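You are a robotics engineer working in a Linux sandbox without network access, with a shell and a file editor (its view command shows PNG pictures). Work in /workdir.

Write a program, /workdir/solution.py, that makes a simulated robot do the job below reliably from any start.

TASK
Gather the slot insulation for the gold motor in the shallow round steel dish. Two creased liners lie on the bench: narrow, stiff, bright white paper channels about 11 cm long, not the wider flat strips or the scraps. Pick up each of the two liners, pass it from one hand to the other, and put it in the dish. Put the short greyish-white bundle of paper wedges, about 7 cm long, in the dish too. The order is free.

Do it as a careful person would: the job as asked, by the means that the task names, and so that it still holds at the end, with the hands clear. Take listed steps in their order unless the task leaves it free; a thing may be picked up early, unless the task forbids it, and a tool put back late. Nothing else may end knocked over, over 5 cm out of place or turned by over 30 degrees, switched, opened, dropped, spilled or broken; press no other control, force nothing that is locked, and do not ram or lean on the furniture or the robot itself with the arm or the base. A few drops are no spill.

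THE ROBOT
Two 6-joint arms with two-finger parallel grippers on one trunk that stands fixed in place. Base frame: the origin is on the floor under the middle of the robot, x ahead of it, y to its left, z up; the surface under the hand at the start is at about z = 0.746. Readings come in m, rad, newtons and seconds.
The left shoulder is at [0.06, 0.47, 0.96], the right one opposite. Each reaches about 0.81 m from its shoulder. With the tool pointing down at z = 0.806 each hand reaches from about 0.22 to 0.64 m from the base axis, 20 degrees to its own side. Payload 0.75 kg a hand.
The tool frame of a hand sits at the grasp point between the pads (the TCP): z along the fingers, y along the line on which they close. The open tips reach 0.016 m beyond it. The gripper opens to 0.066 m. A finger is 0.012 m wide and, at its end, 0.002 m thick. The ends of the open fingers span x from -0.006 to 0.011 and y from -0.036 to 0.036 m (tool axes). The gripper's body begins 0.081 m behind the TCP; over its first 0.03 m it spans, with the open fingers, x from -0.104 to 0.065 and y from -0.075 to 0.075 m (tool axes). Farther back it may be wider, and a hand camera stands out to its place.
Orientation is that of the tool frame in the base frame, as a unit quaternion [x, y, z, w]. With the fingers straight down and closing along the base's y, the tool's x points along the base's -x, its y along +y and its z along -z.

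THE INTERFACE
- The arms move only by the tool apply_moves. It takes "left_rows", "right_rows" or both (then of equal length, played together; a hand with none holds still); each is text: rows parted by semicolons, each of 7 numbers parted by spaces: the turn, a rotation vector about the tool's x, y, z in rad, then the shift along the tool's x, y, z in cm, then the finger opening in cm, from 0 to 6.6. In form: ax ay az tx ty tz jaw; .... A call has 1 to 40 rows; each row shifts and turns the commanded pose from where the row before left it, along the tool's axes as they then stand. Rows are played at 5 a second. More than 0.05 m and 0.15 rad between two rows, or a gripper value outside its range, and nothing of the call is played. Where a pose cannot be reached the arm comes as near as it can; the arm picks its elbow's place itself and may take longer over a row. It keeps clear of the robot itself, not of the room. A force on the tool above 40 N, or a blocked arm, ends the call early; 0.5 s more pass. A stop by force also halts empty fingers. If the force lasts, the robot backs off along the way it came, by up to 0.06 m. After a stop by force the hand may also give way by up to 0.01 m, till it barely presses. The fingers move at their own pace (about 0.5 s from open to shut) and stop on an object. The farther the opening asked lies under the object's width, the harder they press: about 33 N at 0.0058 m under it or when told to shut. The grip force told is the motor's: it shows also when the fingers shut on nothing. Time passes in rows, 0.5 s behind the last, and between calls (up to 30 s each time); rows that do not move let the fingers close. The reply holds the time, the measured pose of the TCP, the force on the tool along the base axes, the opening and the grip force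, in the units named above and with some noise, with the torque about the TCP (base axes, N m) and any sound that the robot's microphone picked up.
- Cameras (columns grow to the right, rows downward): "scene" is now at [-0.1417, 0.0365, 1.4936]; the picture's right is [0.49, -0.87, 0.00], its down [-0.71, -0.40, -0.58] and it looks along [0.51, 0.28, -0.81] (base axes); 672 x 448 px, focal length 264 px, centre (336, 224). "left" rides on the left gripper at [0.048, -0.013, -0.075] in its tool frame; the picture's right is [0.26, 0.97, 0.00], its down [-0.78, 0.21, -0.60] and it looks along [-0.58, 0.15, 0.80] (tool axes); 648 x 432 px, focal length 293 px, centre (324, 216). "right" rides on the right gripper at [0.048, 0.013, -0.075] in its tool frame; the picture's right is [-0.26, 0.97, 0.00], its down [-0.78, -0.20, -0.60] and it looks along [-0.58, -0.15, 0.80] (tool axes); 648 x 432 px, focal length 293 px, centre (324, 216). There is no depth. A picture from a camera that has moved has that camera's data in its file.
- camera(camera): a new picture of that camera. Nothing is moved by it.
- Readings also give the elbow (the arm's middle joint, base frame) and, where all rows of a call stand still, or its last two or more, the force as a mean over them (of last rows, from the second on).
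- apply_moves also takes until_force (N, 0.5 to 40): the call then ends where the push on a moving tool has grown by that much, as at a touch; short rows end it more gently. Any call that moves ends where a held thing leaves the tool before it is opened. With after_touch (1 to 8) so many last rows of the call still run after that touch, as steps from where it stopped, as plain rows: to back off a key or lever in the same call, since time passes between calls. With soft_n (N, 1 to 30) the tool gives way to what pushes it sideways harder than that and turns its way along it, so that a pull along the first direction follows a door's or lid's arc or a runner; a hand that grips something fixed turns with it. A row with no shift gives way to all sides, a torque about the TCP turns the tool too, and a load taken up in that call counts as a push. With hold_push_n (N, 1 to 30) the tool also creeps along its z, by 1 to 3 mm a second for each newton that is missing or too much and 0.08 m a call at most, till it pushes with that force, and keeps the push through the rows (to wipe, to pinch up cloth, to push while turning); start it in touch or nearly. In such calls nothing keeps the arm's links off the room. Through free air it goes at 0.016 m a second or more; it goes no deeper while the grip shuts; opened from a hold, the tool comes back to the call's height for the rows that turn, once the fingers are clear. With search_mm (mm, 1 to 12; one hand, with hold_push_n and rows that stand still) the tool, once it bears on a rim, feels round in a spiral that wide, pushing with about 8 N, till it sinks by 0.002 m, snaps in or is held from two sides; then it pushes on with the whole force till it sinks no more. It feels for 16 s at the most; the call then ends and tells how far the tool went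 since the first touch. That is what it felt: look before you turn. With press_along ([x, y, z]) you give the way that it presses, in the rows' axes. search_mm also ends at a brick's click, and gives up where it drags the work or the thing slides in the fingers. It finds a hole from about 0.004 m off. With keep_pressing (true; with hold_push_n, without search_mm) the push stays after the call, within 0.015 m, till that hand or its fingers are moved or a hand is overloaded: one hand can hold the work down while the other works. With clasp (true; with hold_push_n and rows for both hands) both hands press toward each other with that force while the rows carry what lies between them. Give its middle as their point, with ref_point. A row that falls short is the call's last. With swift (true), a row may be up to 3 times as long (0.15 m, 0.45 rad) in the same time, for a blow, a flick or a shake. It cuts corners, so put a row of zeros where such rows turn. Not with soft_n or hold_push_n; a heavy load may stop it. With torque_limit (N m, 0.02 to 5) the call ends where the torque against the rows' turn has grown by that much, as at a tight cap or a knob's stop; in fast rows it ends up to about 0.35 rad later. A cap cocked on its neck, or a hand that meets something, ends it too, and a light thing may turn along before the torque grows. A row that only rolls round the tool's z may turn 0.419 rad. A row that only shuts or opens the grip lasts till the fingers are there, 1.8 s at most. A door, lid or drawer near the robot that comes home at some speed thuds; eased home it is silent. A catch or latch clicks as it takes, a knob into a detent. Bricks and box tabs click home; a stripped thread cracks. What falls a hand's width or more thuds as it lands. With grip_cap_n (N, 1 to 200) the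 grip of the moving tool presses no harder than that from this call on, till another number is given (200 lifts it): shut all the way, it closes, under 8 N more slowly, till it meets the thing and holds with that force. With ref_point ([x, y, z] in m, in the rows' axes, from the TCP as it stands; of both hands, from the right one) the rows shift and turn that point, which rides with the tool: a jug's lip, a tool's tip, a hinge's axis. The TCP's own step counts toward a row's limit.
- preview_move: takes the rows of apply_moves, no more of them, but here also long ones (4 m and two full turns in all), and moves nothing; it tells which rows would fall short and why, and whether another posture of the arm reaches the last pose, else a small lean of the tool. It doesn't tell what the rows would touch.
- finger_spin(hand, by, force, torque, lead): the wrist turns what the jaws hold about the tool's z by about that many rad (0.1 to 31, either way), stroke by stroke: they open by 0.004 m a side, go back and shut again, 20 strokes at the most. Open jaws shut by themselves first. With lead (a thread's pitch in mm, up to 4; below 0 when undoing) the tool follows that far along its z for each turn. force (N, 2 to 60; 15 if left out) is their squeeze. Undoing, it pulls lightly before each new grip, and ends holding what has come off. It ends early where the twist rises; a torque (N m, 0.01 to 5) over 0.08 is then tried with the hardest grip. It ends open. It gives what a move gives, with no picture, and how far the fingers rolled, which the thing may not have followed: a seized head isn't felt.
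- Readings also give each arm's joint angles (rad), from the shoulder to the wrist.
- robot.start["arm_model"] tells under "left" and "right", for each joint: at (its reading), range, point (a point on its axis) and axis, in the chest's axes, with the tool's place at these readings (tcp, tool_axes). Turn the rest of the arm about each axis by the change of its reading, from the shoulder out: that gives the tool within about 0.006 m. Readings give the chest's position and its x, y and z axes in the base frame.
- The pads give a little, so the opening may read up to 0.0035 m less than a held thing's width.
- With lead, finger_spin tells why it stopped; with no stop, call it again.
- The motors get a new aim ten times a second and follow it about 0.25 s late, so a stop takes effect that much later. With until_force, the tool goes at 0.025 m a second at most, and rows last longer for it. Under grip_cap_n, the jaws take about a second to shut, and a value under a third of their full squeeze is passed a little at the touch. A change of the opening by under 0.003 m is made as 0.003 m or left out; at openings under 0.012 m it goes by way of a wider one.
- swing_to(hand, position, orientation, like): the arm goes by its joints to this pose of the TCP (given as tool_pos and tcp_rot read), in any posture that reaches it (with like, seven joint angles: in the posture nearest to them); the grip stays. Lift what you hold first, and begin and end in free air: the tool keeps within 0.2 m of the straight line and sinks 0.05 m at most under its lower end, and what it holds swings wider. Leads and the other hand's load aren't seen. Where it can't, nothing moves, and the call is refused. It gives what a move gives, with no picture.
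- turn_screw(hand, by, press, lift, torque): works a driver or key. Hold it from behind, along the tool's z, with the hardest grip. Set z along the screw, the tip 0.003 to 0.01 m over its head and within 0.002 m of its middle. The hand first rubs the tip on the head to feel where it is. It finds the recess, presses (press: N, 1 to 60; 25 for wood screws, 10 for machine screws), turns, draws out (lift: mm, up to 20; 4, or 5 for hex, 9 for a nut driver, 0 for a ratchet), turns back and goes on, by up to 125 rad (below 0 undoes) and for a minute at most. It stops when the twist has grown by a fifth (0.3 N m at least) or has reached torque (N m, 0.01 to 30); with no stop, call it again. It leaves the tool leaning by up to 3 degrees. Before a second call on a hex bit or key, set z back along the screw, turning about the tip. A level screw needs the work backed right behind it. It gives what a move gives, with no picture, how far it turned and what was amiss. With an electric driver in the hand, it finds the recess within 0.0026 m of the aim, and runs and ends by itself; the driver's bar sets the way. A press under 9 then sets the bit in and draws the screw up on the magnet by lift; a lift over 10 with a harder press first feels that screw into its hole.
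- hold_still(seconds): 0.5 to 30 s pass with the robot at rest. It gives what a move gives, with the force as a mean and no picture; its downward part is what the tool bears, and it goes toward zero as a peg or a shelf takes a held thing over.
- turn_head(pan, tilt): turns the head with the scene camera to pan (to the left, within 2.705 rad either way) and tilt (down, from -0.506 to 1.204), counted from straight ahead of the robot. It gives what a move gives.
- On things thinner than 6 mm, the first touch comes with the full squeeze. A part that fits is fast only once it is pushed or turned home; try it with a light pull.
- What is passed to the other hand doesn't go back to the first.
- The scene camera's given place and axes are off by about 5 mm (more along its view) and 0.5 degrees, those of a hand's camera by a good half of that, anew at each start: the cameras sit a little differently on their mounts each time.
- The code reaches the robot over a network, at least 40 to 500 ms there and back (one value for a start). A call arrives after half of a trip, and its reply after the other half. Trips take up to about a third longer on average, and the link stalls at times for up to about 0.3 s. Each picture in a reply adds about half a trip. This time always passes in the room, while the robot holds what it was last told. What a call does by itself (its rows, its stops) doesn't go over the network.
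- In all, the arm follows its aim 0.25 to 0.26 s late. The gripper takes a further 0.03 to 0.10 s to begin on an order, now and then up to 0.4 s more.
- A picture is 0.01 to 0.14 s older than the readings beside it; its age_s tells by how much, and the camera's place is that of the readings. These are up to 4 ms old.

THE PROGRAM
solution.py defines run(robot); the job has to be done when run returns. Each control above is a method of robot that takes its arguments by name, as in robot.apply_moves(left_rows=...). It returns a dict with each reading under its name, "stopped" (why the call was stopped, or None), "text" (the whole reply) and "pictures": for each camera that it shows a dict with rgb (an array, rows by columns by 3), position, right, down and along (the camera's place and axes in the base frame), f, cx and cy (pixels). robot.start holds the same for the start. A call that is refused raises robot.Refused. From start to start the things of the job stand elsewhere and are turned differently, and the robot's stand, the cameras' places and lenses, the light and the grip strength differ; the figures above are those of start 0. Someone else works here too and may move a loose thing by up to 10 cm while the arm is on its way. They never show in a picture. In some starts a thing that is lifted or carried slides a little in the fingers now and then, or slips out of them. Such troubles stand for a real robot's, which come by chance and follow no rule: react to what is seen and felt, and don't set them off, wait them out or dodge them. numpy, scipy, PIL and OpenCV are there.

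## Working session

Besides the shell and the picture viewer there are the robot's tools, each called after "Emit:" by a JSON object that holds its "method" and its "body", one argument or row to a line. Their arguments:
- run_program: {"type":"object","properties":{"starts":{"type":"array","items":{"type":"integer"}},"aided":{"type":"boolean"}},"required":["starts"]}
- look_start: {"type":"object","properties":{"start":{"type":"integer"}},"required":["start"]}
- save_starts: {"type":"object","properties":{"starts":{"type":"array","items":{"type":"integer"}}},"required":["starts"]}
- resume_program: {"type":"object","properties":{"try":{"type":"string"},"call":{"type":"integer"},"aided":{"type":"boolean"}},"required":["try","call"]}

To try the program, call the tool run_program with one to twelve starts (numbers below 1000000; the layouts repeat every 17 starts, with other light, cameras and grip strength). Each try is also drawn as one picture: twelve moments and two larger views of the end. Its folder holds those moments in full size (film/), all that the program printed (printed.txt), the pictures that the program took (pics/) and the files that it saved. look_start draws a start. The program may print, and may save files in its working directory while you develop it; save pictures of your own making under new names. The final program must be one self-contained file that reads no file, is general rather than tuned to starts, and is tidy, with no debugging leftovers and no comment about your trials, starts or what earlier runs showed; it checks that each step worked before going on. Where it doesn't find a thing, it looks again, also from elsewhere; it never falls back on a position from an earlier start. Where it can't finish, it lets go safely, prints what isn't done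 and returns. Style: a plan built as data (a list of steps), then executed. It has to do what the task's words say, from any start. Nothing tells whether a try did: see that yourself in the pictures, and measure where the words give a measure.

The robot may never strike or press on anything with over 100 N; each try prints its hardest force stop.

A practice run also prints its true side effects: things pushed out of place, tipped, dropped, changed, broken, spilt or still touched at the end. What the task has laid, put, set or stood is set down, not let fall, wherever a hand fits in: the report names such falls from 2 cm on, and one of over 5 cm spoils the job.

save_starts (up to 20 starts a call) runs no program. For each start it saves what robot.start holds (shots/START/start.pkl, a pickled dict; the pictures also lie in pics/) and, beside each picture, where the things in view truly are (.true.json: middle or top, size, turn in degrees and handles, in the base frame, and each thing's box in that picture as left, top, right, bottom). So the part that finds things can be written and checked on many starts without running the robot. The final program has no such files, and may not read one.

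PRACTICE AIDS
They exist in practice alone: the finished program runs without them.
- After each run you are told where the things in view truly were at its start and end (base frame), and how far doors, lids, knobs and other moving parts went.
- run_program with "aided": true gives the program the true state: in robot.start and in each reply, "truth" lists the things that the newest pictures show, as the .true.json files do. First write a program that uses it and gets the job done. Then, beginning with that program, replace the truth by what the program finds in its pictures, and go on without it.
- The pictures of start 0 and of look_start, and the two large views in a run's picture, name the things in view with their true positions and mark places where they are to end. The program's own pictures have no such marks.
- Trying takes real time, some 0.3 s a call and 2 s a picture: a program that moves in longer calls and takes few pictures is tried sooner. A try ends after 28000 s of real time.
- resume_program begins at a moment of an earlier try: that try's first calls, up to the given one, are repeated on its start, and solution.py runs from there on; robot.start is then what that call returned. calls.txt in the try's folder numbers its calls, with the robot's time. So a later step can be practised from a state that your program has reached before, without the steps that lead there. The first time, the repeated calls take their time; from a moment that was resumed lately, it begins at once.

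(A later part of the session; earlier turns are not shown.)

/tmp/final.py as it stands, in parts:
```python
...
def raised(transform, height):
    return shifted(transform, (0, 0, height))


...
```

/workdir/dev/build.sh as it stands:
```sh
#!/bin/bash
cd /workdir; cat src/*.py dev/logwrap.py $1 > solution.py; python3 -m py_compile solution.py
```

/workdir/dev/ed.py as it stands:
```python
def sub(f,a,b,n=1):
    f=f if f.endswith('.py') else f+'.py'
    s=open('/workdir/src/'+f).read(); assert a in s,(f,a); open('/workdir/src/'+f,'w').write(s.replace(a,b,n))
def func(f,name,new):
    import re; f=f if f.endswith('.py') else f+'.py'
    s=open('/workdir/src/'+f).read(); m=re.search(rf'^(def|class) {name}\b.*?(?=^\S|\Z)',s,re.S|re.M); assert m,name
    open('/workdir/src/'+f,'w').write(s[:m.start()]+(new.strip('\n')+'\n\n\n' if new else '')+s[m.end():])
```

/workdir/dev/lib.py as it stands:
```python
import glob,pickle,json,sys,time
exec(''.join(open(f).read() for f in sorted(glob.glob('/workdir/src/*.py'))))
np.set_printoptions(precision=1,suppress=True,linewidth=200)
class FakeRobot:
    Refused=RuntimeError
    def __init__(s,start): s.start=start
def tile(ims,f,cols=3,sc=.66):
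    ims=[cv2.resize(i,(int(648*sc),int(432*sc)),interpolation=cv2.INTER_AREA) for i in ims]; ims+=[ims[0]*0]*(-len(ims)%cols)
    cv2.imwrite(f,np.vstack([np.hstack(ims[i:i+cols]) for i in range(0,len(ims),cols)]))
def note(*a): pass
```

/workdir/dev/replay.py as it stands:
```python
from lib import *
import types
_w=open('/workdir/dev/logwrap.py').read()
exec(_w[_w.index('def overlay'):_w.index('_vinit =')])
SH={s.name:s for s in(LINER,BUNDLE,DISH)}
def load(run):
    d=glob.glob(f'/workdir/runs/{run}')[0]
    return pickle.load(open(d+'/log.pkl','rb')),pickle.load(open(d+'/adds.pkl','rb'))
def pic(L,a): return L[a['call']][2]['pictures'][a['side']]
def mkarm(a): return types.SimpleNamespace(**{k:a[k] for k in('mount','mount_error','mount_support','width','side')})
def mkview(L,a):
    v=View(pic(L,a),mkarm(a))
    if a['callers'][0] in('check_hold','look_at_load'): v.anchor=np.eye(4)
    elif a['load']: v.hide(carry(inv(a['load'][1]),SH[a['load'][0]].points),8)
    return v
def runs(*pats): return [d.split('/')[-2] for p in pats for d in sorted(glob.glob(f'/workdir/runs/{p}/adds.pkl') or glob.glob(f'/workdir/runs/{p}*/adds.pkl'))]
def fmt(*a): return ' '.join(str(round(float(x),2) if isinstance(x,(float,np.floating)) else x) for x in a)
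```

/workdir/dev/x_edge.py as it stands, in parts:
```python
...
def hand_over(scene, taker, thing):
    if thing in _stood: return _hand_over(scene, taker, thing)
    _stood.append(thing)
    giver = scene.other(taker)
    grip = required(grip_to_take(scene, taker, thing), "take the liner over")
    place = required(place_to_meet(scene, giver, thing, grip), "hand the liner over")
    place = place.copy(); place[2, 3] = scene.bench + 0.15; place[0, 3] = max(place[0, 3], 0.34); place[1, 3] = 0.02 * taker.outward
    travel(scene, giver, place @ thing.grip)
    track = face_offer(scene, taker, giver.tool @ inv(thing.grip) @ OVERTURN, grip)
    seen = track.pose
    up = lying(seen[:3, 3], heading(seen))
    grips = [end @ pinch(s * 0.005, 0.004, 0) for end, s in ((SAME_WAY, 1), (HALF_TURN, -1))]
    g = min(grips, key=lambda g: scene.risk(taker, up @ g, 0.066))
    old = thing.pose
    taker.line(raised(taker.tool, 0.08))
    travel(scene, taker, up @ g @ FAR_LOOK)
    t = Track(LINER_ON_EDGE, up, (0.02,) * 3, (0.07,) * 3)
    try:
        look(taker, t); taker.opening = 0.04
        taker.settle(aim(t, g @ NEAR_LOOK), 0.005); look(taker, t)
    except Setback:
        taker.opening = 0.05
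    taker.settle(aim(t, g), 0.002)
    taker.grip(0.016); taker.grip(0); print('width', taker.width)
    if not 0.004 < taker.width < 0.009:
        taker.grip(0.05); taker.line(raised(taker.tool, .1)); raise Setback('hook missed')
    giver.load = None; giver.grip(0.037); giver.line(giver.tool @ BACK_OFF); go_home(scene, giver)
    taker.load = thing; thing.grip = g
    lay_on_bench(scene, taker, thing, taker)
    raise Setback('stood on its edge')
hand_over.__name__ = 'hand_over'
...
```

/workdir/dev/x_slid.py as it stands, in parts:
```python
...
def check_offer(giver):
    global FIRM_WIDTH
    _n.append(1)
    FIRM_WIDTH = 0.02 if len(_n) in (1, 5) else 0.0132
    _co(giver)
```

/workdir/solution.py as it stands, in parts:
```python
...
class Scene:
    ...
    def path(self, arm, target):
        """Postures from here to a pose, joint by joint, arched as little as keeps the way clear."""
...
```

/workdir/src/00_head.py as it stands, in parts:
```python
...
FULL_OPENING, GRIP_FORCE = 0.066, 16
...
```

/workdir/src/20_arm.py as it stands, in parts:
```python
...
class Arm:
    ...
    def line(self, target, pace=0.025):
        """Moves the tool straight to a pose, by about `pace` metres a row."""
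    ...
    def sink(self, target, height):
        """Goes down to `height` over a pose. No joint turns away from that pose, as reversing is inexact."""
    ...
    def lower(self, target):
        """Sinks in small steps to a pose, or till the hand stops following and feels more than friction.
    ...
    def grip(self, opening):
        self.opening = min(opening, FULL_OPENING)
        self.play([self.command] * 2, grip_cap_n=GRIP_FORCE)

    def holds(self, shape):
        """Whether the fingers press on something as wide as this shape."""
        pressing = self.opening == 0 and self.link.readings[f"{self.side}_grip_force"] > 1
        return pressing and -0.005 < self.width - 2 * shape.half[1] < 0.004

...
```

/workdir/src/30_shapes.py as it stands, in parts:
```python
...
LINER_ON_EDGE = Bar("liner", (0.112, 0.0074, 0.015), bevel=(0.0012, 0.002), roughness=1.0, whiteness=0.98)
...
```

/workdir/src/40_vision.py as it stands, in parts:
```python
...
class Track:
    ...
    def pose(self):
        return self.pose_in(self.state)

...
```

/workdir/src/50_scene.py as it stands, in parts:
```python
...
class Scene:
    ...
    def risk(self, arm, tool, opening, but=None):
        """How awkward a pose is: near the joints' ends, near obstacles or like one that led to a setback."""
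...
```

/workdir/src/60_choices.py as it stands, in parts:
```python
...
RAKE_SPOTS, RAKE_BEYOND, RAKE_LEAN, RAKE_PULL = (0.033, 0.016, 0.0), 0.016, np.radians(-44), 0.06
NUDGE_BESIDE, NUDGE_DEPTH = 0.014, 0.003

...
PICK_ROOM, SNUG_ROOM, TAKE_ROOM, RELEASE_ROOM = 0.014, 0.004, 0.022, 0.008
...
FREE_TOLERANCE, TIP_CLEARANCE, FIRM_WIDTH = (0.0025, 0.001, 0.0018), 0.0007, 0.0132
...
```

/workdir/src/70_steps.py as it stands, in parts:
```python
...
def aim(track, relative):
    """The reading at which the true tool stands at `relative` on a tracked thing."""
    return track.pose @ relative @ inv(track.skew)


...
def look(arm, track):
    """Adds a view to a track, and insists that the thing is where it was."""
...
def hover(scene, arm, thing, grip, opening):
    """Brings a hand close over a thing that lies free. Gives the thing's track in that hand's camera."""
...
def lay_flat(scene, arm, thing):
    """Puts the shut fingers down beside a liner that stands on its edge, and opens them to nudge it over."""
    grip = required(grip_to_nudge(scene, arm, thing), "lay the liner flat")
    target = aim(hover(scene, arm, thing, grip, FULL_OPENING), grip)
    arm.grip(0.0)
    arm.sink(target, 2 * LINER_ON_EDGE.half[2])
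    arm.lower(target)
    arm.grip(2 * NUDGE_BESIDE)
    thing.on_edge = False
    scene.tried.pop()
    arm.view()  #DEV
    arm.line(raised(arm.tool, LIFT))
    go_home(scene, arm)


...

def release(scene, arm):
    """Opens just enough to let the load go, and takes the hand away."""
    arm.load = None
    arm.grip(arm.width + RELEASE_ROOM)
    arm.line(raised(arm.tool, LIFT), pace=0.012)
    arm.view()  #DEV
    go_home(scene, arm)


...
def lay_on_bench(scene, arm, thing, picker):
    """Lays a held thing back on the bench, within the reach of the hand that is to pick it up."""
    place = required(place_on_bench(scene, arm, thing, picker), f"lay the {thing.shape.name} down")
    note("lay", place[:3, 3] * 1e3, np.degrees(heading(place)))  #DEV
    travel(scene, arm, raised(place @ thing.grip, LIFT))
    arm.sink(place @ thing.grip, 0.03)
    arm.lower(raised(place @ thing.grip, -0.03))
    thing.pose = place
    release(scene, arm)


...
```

```bash
cd /workdir && cp bak/solution_final_065.py solution.py; grep -h -A8 "lay_flat" runs/078_start{560518,20}/notes.txt | cut -c1-170; grep "survey [0-9]" runs/078_start560518/notes.txt | tail -22 | cut -c1-150; python3 - <<'E'
import sys; sys.path.insert(0,'dev')
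from replay import *
import re
ims=[]
for r in '078_start560518','078_start20':
  L,A=load(r)
  for T in open(f'runs/{r}/notes.txt').read().split('lay_flat')[1:]:
    T=T.split('confirm')[0]
    ns=re.findall(r'#(\d+) liner ok',T)
    ims+=[cv2.imread(f'runs/{r}/ov{int(n):03}.jpg') for n in ns[-2:]]
    c=int(re.search(r'(\d+) lower',T)[1])+2
    ims.append(list(L[c][2]['pictures'].values())[0]['rgb'][...,::-1])
L,A=load('078_start560518')
P=[(i,n,p) for i,(nm,k,r) in enumerate(L) if nm=='camera' for n,p in r['pictures'].items()][-10:-1]
ims+=[p['rgb'][...,::-1] for i,n,p in P]; print([(i,n) for i,n,p in P])
tile(ims,'pics/v.png',3,.75)
E
```

```text
 76 178s lay_flat right 0
 77 travel right arch 0.0 off [-1.4 -1.4 -2.5] [ 51.4 -62.9 100.5  12.5  39.6 142. ]
 78 #10 liner NO 0.49 d [ -5.6   2.7 -19.9] r [-0.1  0.1  5. ] skew [ 0.  -0.  -1.3] sz [-0.3 -0.1] play [ 0.   0.  -0.1]
 78 #11 liner ok 1.0 d [-1.1 13.8 17.8] r [-0.  0.  5.] skew [ 0.4 -1.  -1.1] sz [-0.   2.1] play [-0.1  0.   0.1]
 80 #12 liner ok 0.98 d [-1.6  4.8  7.1] r [-0.1  0.2  5.6] skew [-0.1 -3.4 -0.8] sz [-0.7  5.9] play [ 0.4 -0.3  0.2]
 88 lower [-1.6 -0.1 -1. ] lag 0.0 Fz 5.9 5.9
 92 travel right arch 0.0 off [-0.1  0.   0.1] [  0.2 -95.6  92.7  -0.2  92.8   0.5]
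 93 226s confirm
 95 227s survey
--
108 273s lay_flat right 0
109 travel right arch 0.0 off [0.7 1.8 0.7] [ 45.1 -63.9 103.8  15.2  37.7 -47.3]
110 #15 liner NO 0.44 d [ 6.3 19.4 -0.8] r [0.1 0.  4.8] skew [-0.3  0.8 -1.3] sz [-0.1 -0.2] play [ 0.  0. -0.]
110 #16 liner ok 0.83 d [ 2.1  8.8 11.8] r [-0.1  0.1  4.9] skew [-0.6  1.4 -1.2] sz [-0.2  2.4] play [0.  0.  0.1]
112 #17 liner ok 0.91 d [ 0.3  8.2 11.7] r [-0.1 -0.5  4.9] skew [-1.6  1.5 -1. ] sz [-0.4  4.1] play [-0.4  0.  -0.1]
119 lower [-1.2 -0.1  0.3] lag 0.0 Fz 4.3 5.5
123 travel right arch 0.0 off [0.9 0.6 1.2] [ -0.3 -95.6  92.4   0.6  92.8  -0.7]
124 318s confirm
126 319s survey
--
 62 147s lay_flat left 0
 64 travel left arch 0.0 off [ 1.4 -0.3 -0.1] [-60.9 -39.3  58.    4.8  64.5 146.2]
 65 #10 liner ok 0.58 d [-0.3  7.7  7. ] r [0.  0.1 1.3] skew [-0.3  0.5 -0.3] sz [0.1 0. ] play [0. 0. 0.]
 65 #11 liner ok 0.99 d [-3.   5.8  5.5] r [ 0.  -0.1  1.4] skew [-0.1 -0.3 -0.3] sz [-0.3  3.1] play [0. 0. 0.]
 67 #12 liner ok 0.99 d [-0.9  5.5  5.2] r [ 0.1 -0.3  1.5] skew [ 0.3  0.6 -0.1] sz [-0.6  4.7] play [-0.2  0.1  0. ]
 74 lower [-0.4  1.  -2.1] lag 0.0 Fz 3.7 5.0
 79 travel left arch 0.0 off [ 2.5 -1.4  2. ] [ -0.1 -95.4  92.2  -0.2  92.7  -0.2]
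 80 200s confirm
 82 201s survey
261 survey 5 dish [472.3 -50.3 759.2] can [ 536.3 -306.3  746.7] None [ 415.3 -188.6]
267 survey 6 dish [472.3 -50.3 759.2] can [ 536.3 -306.3  746.7] None [ 415.3 -188.6]
273 survey 7 dish [472.3 -50.3 759.2] can [ 536.3 -306.3  746.7] None [ 415.3 -188.6]
279 survey 8 dish [472.3 -50.3 759.2] can [ 536.3 -306.3  746.7] None [ 415.3 -188.6]
321 survey 0 dish [472.3 -49.7 759.4] can [ 536.3 -305.7  746.7] None
323 survey 1 dish [472.3 -49.7 759.4] can [ 536.3 -305.7  746.7] None
325 survey 2 dish [472.3 -49.7 759.4] can [ 536.3 -305.7  746.7] None
329 survey 3 dish [472.3 -49.7 759.4] can [ 536.3 -305.7  746.7] None
333 survey 4 dish [472.3 -49.7 759.4] can [ 536.3 -305.7  746.7] None
337 survey 5 dish [472.3 -49.7 759.4] can [ 536.3 -305.7  746.7] None
343 survey 6 dish [472.3 -49.7 759.4] can [ 536.3 -305.7  746.7] None
349 survey 7 dish [472.3 -49.7 759.4] can [ 536.3 -305.7  746.7] None
355 survey 8 dish [472.3 -49.7 759.4] can [ 536.3 -305.7  746.7] None
359 survey 0 dish [472.2 -49.4 759.5] can [ 544.2 -305.4  746.7] None
361 survey 1 dish [472.2 -49.4 759.5] can [ 536.2 -305.4  746.7] None
363 survey 2 dish [472.2 -49.4 759.5] can [ 536.2 -305.4  746.7] None
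367 survey 3 dish [472.2 -49.4 759.5] can [ 536.2 -305.4  746.7] None
371 survey 4 dish [472.2 -49.4 759.5] can [ 536.2 -305.4  746.7] None
375 survey 5 dish [472.2 -49.4 759.5] can [ 536.2 -305.4  746.7] None
381 survey 6 dish [472.2 -49.4 759.5] can [ 536.2 -305.4  746.7] None
387 survey 7 dish [472.2 -49.4 759.5] can [ 536.2 -305.4  746.7] None
393 survey 8 dish [472.2 -49.4 759.5] can [ 536.2 -305.4  746.7] None
[(359, 'scene'), (361, 'scene'), (363, 'scene'), (365, 'right'), (369, 'right'), (373, 'right'), (378, 'left'), (384, 'left'), (390, 'left')]
```

View /workdir/pics/v.png

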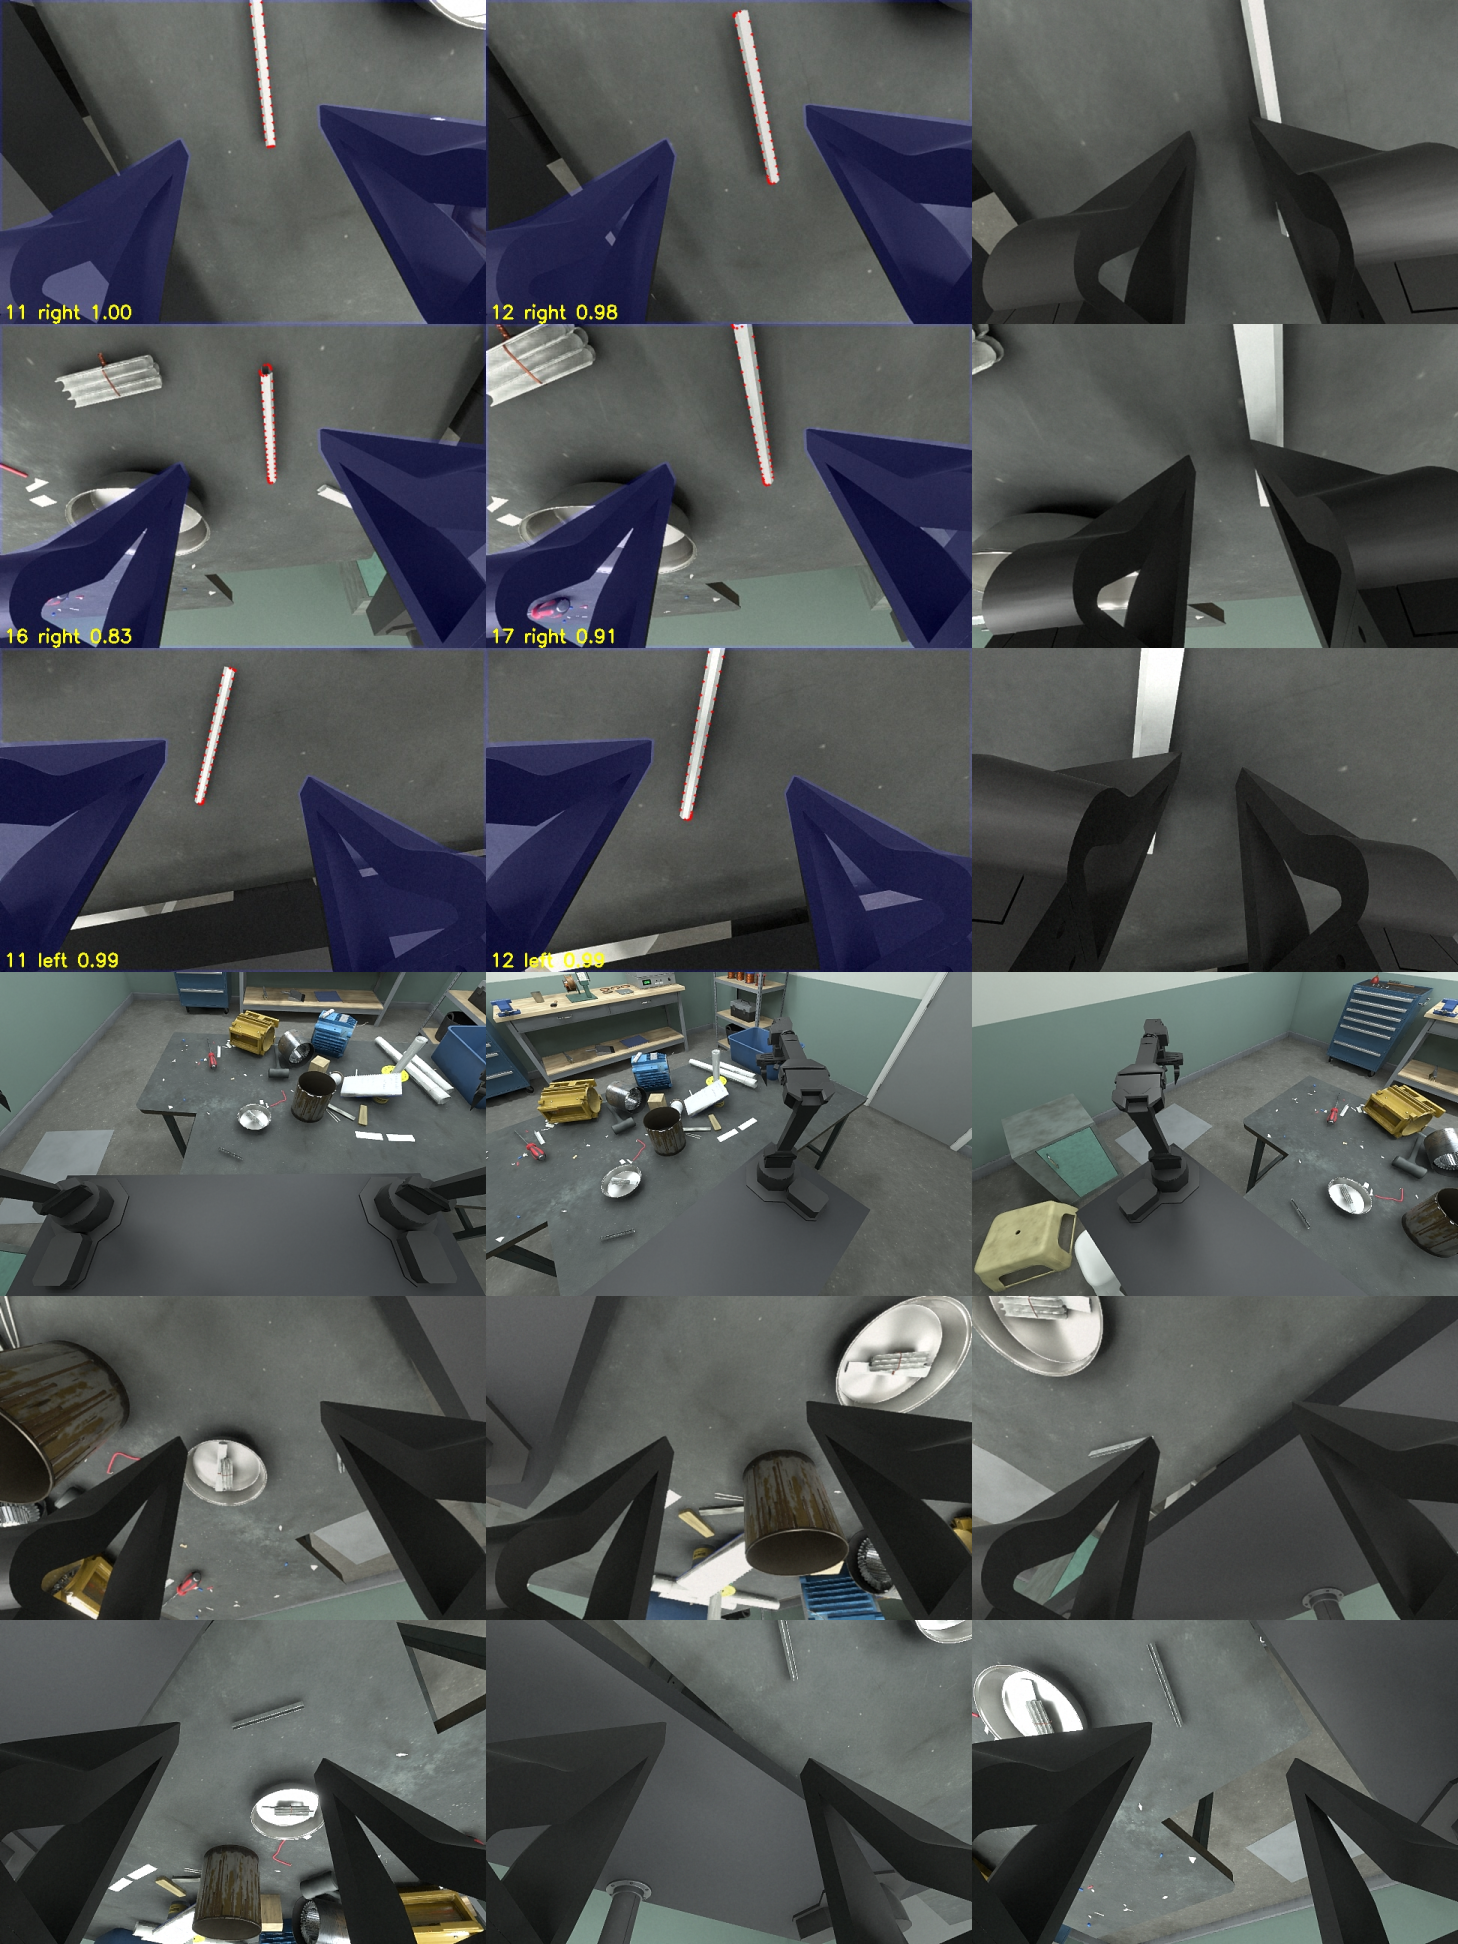

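```bash
cd /workdir && python3 - <<'E'
import sys; sys.path.insert(0,'dev')
from ed import *
sub('70_steps','''    target = aim(hover(scene, arm, thing, grip, FULL_OPENING), grip)
    arm.grip(0.0)
    arm.sink(target, 2 * LINER_ON_EDGE.half[2])
    arm.lower(target)
''','''    track = hover(scene, arm, thing, grip, FULL_OPENING)
    arm.sink(aim(track, grip), 0.02)
    look(arm, track)
    arm.grip(0.0)
    arm.lower(aim(track, grip))
''')
sub('70_steps','''def release(scene, arm):
    """Opens just enough to let the load go, and takes the hand away."""
    arm.load = None
    arm.grip(arm.width + RELEASE_ROOM)
''','''def release(scene, arm, aslant=False):
    """Opens just enough to let the load go, and takes the hand away: aslant, it brushes a rolled liner flat."""
    arm.load = None
    arm.grip(arm.width + RELEASE_ROOM)
    if aslant:
        ways = [raised(arm.tool @ pose((0, side * BRUSH_ASIDE, 0)), 2 * LINER_ON_EDGE.half[2]) for side in (-1, 1)]
        arm.line(min(ways, key=lambda tool: scene.risk(arm, tool, arm.opening)), pace=0.003)
''')
sub('70_steps','''    arm.lower(raised(place @ thing.grip, -0.03))
    thing.pose = place
    release(scene, arm)''','''    arm.lower(raised(place @ thing.grip, -0.03))
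    thing.pose = place
    release(scene, arm, aslant=arm.width < FIRM_WIDTH)''')
sub('60_choices','NUDGE_BESIDE, NUDGE_DEPTH = 0.014, 0.003','''
# How a finger pushes over a liner that stands on its edge.
NUDGE_BESIDE, NUDGE_DEPTH, BRUSH_ASIDE = 0.014, 0.003, 0.025''')
sub('20_arm','''        """Whether the fingers press on something as wide as this shape."""''','''        """Whether the fingers press on something as wide as this shape, however it has rolled between them."""''')
sub('20_arm','-0.005 < self.width - 2 * shape.half[1] < 0.004','2 * shape.half[2] - 0.002 < self.width < 2 * shape.half[1] + 0.004')
s=open('dev/x_edge.py').read()
s=s.replace('''    lay_on_bench(scene, taker, thing, taker)
''','''    global FIRM_WIDTH
    keep = FIRM_WIDTH
    if len(_stood) == 1: FIRM_WIDTH = 0
    try: lay_on_bench(scene, taker, thing, taker)
    finally: FIRM_WIDTH = keep
''')
open('dev/x_edge.py','w').write(s)
E
bash dev/build.sh dev/x_edge.py
```

```text
(no output)
```

Emit:
{"method": "run_program", "body": {
  "starts": [560518,11,20]
}}

```text
start 560518: the program ran to its end; ended at 718 s after 323 calls; force stops 1, the hardest at 40 N; side effects: liner went back to the first hand; picture: runs/079_start560518/film.png
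truly, at the start (base frame, m): creased slot liner middle [0.398, 0.083, 0.744], turned 101.0 degrees; steel parts dish middle [0.482, -0.049, 0.761], turned 80.0 degrees; creased slot liner middle [0.24, 0.034, 0.744], turned -138.0 degrees; short wedge bundle middle [0.417, -0.188, 0.747], turned 85.0 degrees; paper scrap middle [0.535, 0.167, 0.742], turned 85.0 degrees; open varnish can middle [0.552, -0.308, 0.825], turned 105.0 degrees; paper scrap middle [0.586, -0.118, 0.741], turned 85.0 degrees; red wire offcut middle [0.631, -0.174, 0.742], turned 85.0 degrees; paper offcut middle [0.608, -0.092, 0.741], its own corners [[0.595, -0.084, 0.74], [0.595, -0.1, 0.74], [0.621, -0.099, 0.74], [0.62, -0.083, 0.74]], 100% lying open; white wire offcut middle [0.516, -0.425, 0.742], turned 85.0 degrees; flat steel bar middle [0.577, -0.414, 0.746], turned 139.0 degrees; flat liner blank middle [0.401, -0.553, 0.741], its own corners [[0.425, -0.499, 0.74], [0.391, -0.495, 0.74], [0.377, -0.606, 0.74], [0.41, -0.61, 0.741]], 100% lying open
truly, at the end (base frame, m): creased slot liner middle [0.49, -0.056, 0.757], turned -55.0 degrees; steel parts dish middle [0.482, -0.049, 0.761], turned 80.0 degrees; creased slot liner middle [0.474, -0.036, 0.757], turned -57.0 degrees; short wedge bundle middle [0.491, -0.044, 0.769], turned 180.0 degrees; flat liner blank middle [0.401, -0.553, 0.741], its own corners [[0.425, -0.499, 0.74], [0.391, -0.495, 0.74], [0.377, -0.606, 0.74], [0.41, -0.61, 0.741]], 100% lying open; wooden tamping stick middle [0.513, -0.56, 0.747], turned 69.0 degrees; open varnish can middle [0.552, -0.308, 0.825], turned 105.0 degrees; white wire offcut middle [0.516, -0.425, 0.742], turned 85.0 degrees; flat liner blank middle [0.388, -0.687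, 0.741], its own corners [[0.407, -0.632, 0.74], [0.373, -0.631, 0.74], [0.369, -0.742, 0.74], [0.403, -0.744, 0.74]], 100% lying open; flat steel bar middle [0.577, -0.414, 0.746], turned 139.0 degrees
width 0.0071
Setback in hand_over: stood on its edge
Setback in pick_up: the liner stands on its edge
Setback in lay_flat: stopped in row 1 (right hand): the force on the tool passed its limit at 40 N (the readings are from after the stop); the commanded pose is now the measured one
width 0.0068
Setback in hand_over: stood on its edge
Both liners and the wedge bundle are in the dish.

start 11: the program ran to its end; ended at 474 s after 236 calls; force stops 0; side effects: none; picture: runs/079_start11/film.png
truly, at the start (base frame, m): creased slot liner middle [0.498, 0.074, 0.757], turned 101.0 degrees; steel parts dish middle [0.581, -0.058, 0.775], turned 80.0 degrees; creased slot liner middle [0.34, 0.025, 0.757], turned -138.0 degrees; short wedge bundle middle [0.517, -0.197, 0.761], turned 85.0 degrees; open varnish can middle [0.652, -0.317, 0.839], turned 105.0 degrees; paper scrap middle [0.685, -0.127, 0.754], turned 85.0 degrees
truly, at the end (base frame, m): creased slot liner middle [0.577, -0.057, 0.789], turned -48.0 degrees; steel parts dish middle [0.581, -0.058, 0.775], turned 80.0 degrees; short wedge bundle middle [0.588, -0.052, 0.778], turned 123.0 degrees; flat liner blank middle [0.5, -0.562, 0.754], its own corners [[0.524, -0.508, 0.754], [0.491, -0.504, 0.754], [0.476, -0.615, 0.754], [0.51, -0.62, 0.754]], 100% lying open; flat liner blank middle [0.488, -0.696, 0.754], its own corners [[0.507, -0.641, 0.754], [0.473, -0.64, 0.754], [0.469, -0.752, 0.754], [0.503, -0.753, 0.754]], 100% lying open; wooden tamping stick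 middle [0.612, -0.569, 0.761], turned 69.0 degrees; white wire offcut middle [0.616, -0.434, 0.755], turned 85.0 degrees; open varnish can middle [0.652, -0.317, 0.839], turned 105.0 degrees
Setback in hand_over: the right hand does not reach that far
width 0.0069
Setback in hand_over: stood on its edge
Both liners and the wedge bundle are in the dish.

start 20: the program ran to its end; ended at 619 s after 281 calls; force stops 0; side effects: none; picture: runs/079_start20/film.png
truly, at the start (base frame, m): creased slot liner middle [0.357, 0.262, 0.744], turned -147.0 degrees; steel parts dish middle [0.52, 0.125, 0.762], turned -10.0 degrees; creased slot liner middle [0.352, 0.055, 0.744], turned -82.0 degrees; short wedge bundle middle [0.42, -0.115, 0.748], turned 89.0 degrees; paper scrap middle [0.539, 0.44, 0.742], turned 89.0 degrees; blue sleeve offcut middle [0.593, 0.382, 0.743], turned 89.0 degrees; paper scrap middle [0.512, 0.247, 0.742], turned 89.0 degrees; open varnish can middle [0.563, -0.225, 0.826], turned 109.0 degrees; paper scrap middle [0.583, -0.033, 0.741], turned 89.0 degrees; paper offcut middle [0.603, -0.005, 0.741], its own corners [[0.589, 0.001, 0.741], [0.591, -0.015, 0.741], [0.617, -0.012, 0.741], [0.615, 0.004, 0.741]], 100% lying open; red wire offcut middle [0.633, -0.086, 0.742], turned 89.0 degrees; paper scrap middle [0.738, 0.531, 0.741], turned 89.0 degrees; white wire offcut middle [0.535, -0.345, 0.742], turned 89.0 degrees; flat steel bar middle [0.595, -0.328, 0.746], turned 143.0 degrees
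truly, at the end (base frame, m): creased slot liner middle [0.514, 0.121, 0.764], turned -39.0 degrees; steel parts dish middle [0.52, 0.125, 0.762], turned -10.0 degrees; creased slot liner middle [0.512, 0.12, 0.758], turned -149.0 degrees; short wedge bundle middle [0.518, 0.13, 0.774], turned -148.0 degrees; flat liner blank middle [0.429, -0.48, 0.741], its own corners [[0.449, -0.425, 0.741], [0.415, -0.423, 0.741], [0.409, -0.535, 0.741], [0.443, -0.537, 0.741]], 100% lying open; flat liner blank middle [0.426, -0.615, 0.741], its own corners [[0.442, -0.558, 0.741], [0.408, -0.559, 0.741], [0.411, -0.671, 0.741], [0.445, -0.67, 0.741]], 100% lying open; wooden tamping stick middle [0.541, -0.479, 0.748], turned 73.0 degrees; white wire offcut middle [0.535, -0.345, 0.742], turned 89.0 degrees; open varnish can middle [0.563, -0.225, 0.826], turned 109.0 degrees; flux tin lid middle [0.656, -0.59, 0.795], turned -111.0 degrees
width 0.0068
Setback in hand_over: there is no clear way for the right hand
Setback in pick_up: the liner stands on its edge
Setback in hand_over: the right hand does not reach that far
Both liners and the wedge bundle are in the dish.
```

```bash
cd /workdir && cp bak/solution_final_065.py solution.py; grep -h -A8 "lay_flat" runs/079_start{560518,20}/notes.txt | cut -c1-170; grep -E "s (pick|put|lay|hand|draw)|SETB|plan" runs/079_start11/notes.txt; python3 - <<'E'
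import sys; sys.path.insert(0,'dev')
from replay import *
import re
L,A=load('079_start560518')
T=open(f'runs/079_start560518/notes.txt').read().split('lay_flat')[1]
c=int(re.search(r'(\d+) SETBACK',T)[1])
for i in range(c-11,c+3):
    n,k,r=L[i]
    if n!='camera': print(i,n,r['time_s'],r['right_grip_width'],r['right_grip_force'],r['right_tool_pos'],r['right_ft_force'],k.get('right_rows','')[:70])
E
```

```text
 73 175s lay_flat right 0
 74 travel right arch 0.0 off [0.8 0.3 0.8] [ 51.7 -62.5  99.1  11.9  40.  142.3]
 75 #10 liner NO 0.48 d [ -6.    2.2 -22.9] r [-0.   0.1  4.9] skew [ 0.  -0.1 -1.2] sz [-0.4 -0.1] play [ 0.   0.  -0.2]
 75 #11 liner ok 1.0 d [-1.3 13.9 17.1] r [-0.   0.   4.8] skew [ 0.4 -1.  -1.1] sz [-0.   2.1] play [-0.1  0.   0.1]
 77 #12 liner ok 0.97 d [-1.9  4.7  7. ] r [-0.3  0.1  5.3] skew [-0.  -3.6 -0.9] sz [-0.6  5.5] play [ 0.4 -0.4  0.2]
 79 #13 liner ok 0.97 d [1.5 2.6 8.6] r [-0.7  0.5  5.1] skew [-2.1 -4.6 -1.8] sz [-0.8  5.7] play [-0.1 -1.3  0.3]
 86 lower [-0.6 -0.6  0. ] lag 0.0 Fz 3.6 5.2
 87 SETBACK stopped in row 1 (right hand): the force on the tool passed its limit at 40 N (the readings are from after the stop); the commanded pose is now the measured o
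 87 213s withdraw
--
 97 229s lay_flat right 0
 98 travel right arch 0.0 off [ 0.4  1.1 -0.6] [ 45.2 -62.7 102.2  15.4  38.5 -47.3]
 99 #14 liner NO 0.42 d [ 6.3 18.   3.3] r [ 0.  -0.   4.6] skew [-0.4  0.8 -1.2] sz [-0. -0.] play [0.1 0.  0. ]
 99 #15 liner ok 0.81 d [ 3.   7.2 15.1] r [ 0.1 -0.1  4.8] skew [ 0.1  0.8 -1.3] sz [-0.1  2.1] play [0.  0.  0.1]
101 #16 liner ok 0.96 d [ 0.8  6.9 13. ] r [ 0.2 -0.5  4.5] skew [-1.   1.5 -1.5] sz [-0.3  3.5] play [-0.4 -0.1 -0.2]
103 #17 liner ok 0.99 d [ 0.5  6.5 10.8] r [ 0.3 -0.7  4.4] skew [-1.1  2.3 -1.7] sz [-0.4  4.5] play [-0.3 -0.  -0.2]
112 lower [-0.3 -0.3 -0.2] lag 0.0 Fz 6.5 5.3
116 travel right arch 0.0 off [ 2.8 -1.4  3.8] [ -0.1 -95.5  91.8  -0.2  92.8   0.7]
117 278s confirm
--
 57 140s lay_flat left 0
 59 travel left arch 0.0 off [-0.1 -0.8  2. ] [-61.4 -39.9  58.6   4.7  64.1 146.2]
 60 #10 liner ok 0.59 d [0.2 7.3 7.2] r [0.  0.1 1.5] skew [-0.2  0.5 -0.4] sz [0.1 0. ] play [0.  0.  0.1]
 60 #11 liner ok 0.99 d [-2.8  5.9  6. ] r [ 0.2 -0.2  1.5] skew [ 0.2 -0.6 -0.3] sz [-0.2  2.7] play [0. 0. 0.]
 62 #12 liner ok 0.99 d [-0.2  5.6  5.5] r [ 0.3 -0.4  1.6] skew [0.7 0.4 0. ] sz [-0.5  4.3] play [-0.3  0.   0. ]
 64 #13 liner ok 0.98 d [0.7 5.6 5.5] r [ 0.5 -0.4  1.3] skew [ 1.   0.8 -0.1] sz [-0.6  5.1] play [-0.2  0.1 -0. ]
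 72 lower [-0.5  2.2 -0. ] lag 0.0 Fz 3.9 4.85
 77 travel left arch 0.0 off [0.3 0.2 1.4] [ -0.1 -95.6  92.5   0.2  93.   -0.3]
 78 197s confirm
  6 plan 1 2.18
  6 plan 0 2.95
  6 plan 2 2.94
  6 6s pick_up left 1
 20 38s hand_over right 1
 25 SETBACK the right hand does not reach that far
 34 plan 1 1.84
 34 plan 2 2.95
 34 77s hand_over right 1
 49 124s put_in_dish right 1
 69 158s pick_up right 2
 95 195s put_in_dish right 2
118 plan 0 3.88
118 231s pick_up left 0
137 262s hand_over right 0
173 SETBACK stood on its edge
180 plan 0 5.45
180 362s pick_up left 0
199 394s hand_over right 0
214 437s put_in_dish right 0
76 apply_moves 198.1 0.0657 0.0 [0.3023, -0.1007, 0.819] [2.7, 2.7, 6.0] -0.002931 0.002295 0.011886 0.053965 -0.052858 0.430402 6.600000; -0.0
78 apply_moves 200.2 0.0657 0.1 [0.3044, -0.1023, 0.7846] [2.7, 3.4, 6.7] 0.002950 0.009167 0.004665 -0.148157 0.079229 0.526979 6.600000; 0.000
80 apply_moves 204.3 0.0 0.0 [0.3049, -0.1036, 0.7832] [2.6, 3.3, 5.4] 0.000000 0.000000 0.000000 0.000000 0.000000 0.000000 0.000000; 0.0000
81 apply_moves 205.5 0.0 0.0 [0.3077, -0.1037, 0.7803] [1.9, 4.3, 6.2] 0.013933 0.012171 0.006489 -0.225129 0.217596 0.240846 0.000000; 0.014
82 apply_moves 206.8 0.0 0.1 [0.3071, -0.1044, 0.7771] [0.5, 2.9, 4.3] 0.001619 -0.001474 0.000652 -0.092911 0.005947 0.128215 0.000000; 0.00
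83 apply_moves 208.0 0.0 0.0 [0.3065, -0.1053, 0.7728] [-8.3, -9.5, 5.2] -0.000833 0.006025 -0.001427 0.311215 0.118922 0.055661 0.000000; 0.00
84 apply_moves 209.2 0.0 0.0 [0.3084, -0.1041, 0.7706] [-3.5, -3.5, 5.9] -0.004013 0.004556 0.000353 -0.007290 0.101969 0.188918 0.000000; -0.0
85 apply_moves 210.5 0.0 0.0 [0.309, -0.1033, 0.7691] [3.2, 0.2, 4.2] 0.000676 -0.001714 -0.002499 -0.049717 -0.141765 0.137672 0.000000; 0.
86 apply_moves 211.7 0.0 0.1 [0.3067, -0.1052, 0.7661] [0.8, 1.2, 3.6] 0.001045 -0.002737 -0.000925 -0.108715 -0.055719 0.096114 0.000000; 0.
87 apply_moves 212.7 0.0214 0.1 [0.3049, -0.1044, 0.7668] [1.4, 1.2, 0.4] 0.000000 0.000000 0.000000 -0.000000 -0.000000 0.000000 2.800000; 0.00
88 hold_still 214.3 0.0214 0.0 [0.3055, -0.1051, 0.7672] [-3.8, -2.6, 0.7] 
89 apply_moves 215.3 0.0214 0.0 [0.3055, -0.1051, 0.7672] [-3.8, -2.7, 0.7] 
```

```bash
cd /workdir && ls && ls src dev bak | head -100 && wc -l src/*
```

```text
__pycache__
bak
dev
ls_truth.py
pics
runs
shots
solution.py
src
start0
bak:
solution_final_040.py
solution_final_059.py
solution_final_065.py
src_009
src_015
src_017
src_018
src_035
src_037
src_038
src_039
src_047
src_050
src_058
src_065
src_twist

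dev:
an1.py
body.py
build.sh
calls.py
camerr.py
depths.py
dishcal.py
draw.py
ed.py
exp1.py
exp2.py
exp3.py
exp4.py
exp5.py
exp6.py
exp_base.py
exp_base2.py
faults.py
final.sh
fingfit.py
fingfit2.py
fingfit3.py
health.py
inhand.py
kin.py
lag.py
lagfit.py
layouts.py
ledge.py
lib.py
logwrap.py
lowers.py
mk_deep.py
mk_ease.py
mk_takes.py
mont.py
moves.py
ov.py
plate.py
probe_stretch.py
puterr.py
replay.py
rerun.py
short.py
t_059.py
t_065.py
t_bench.py
t_bend.py
t_c2.py
t_calls.py
t_cants.py
t_chan.py
t_cmp.py
t_confirm.py
t_deep.py
t_dish.py
t_dish2.py
t_edge.py
t_ends.py
t_far.py
t_force.py
t_hand.py
t_held.py
t_hold.py
t_hv.py
t_m.py
t_mc.py
t_mount.py
t_odd.py
t_picks.py
t_plan.py
t_plan2.py
t_rank.py
t_rims.py
t_roll.py
t_slide.py
t_slide2.py
t_survey.py
t_take.py
t_take2.py
t_take3.py
   71 src/00_head.py
   67 src/10_geometry.py
  237 src/20_arm.py
  113 src/30_shapes.py
  374 src/40_vision.py
  126 src/50_scene.py
  237 src/60_choices.py
  419 src/70_steps.py
  133 src/80_plan.py
 1777 total
```

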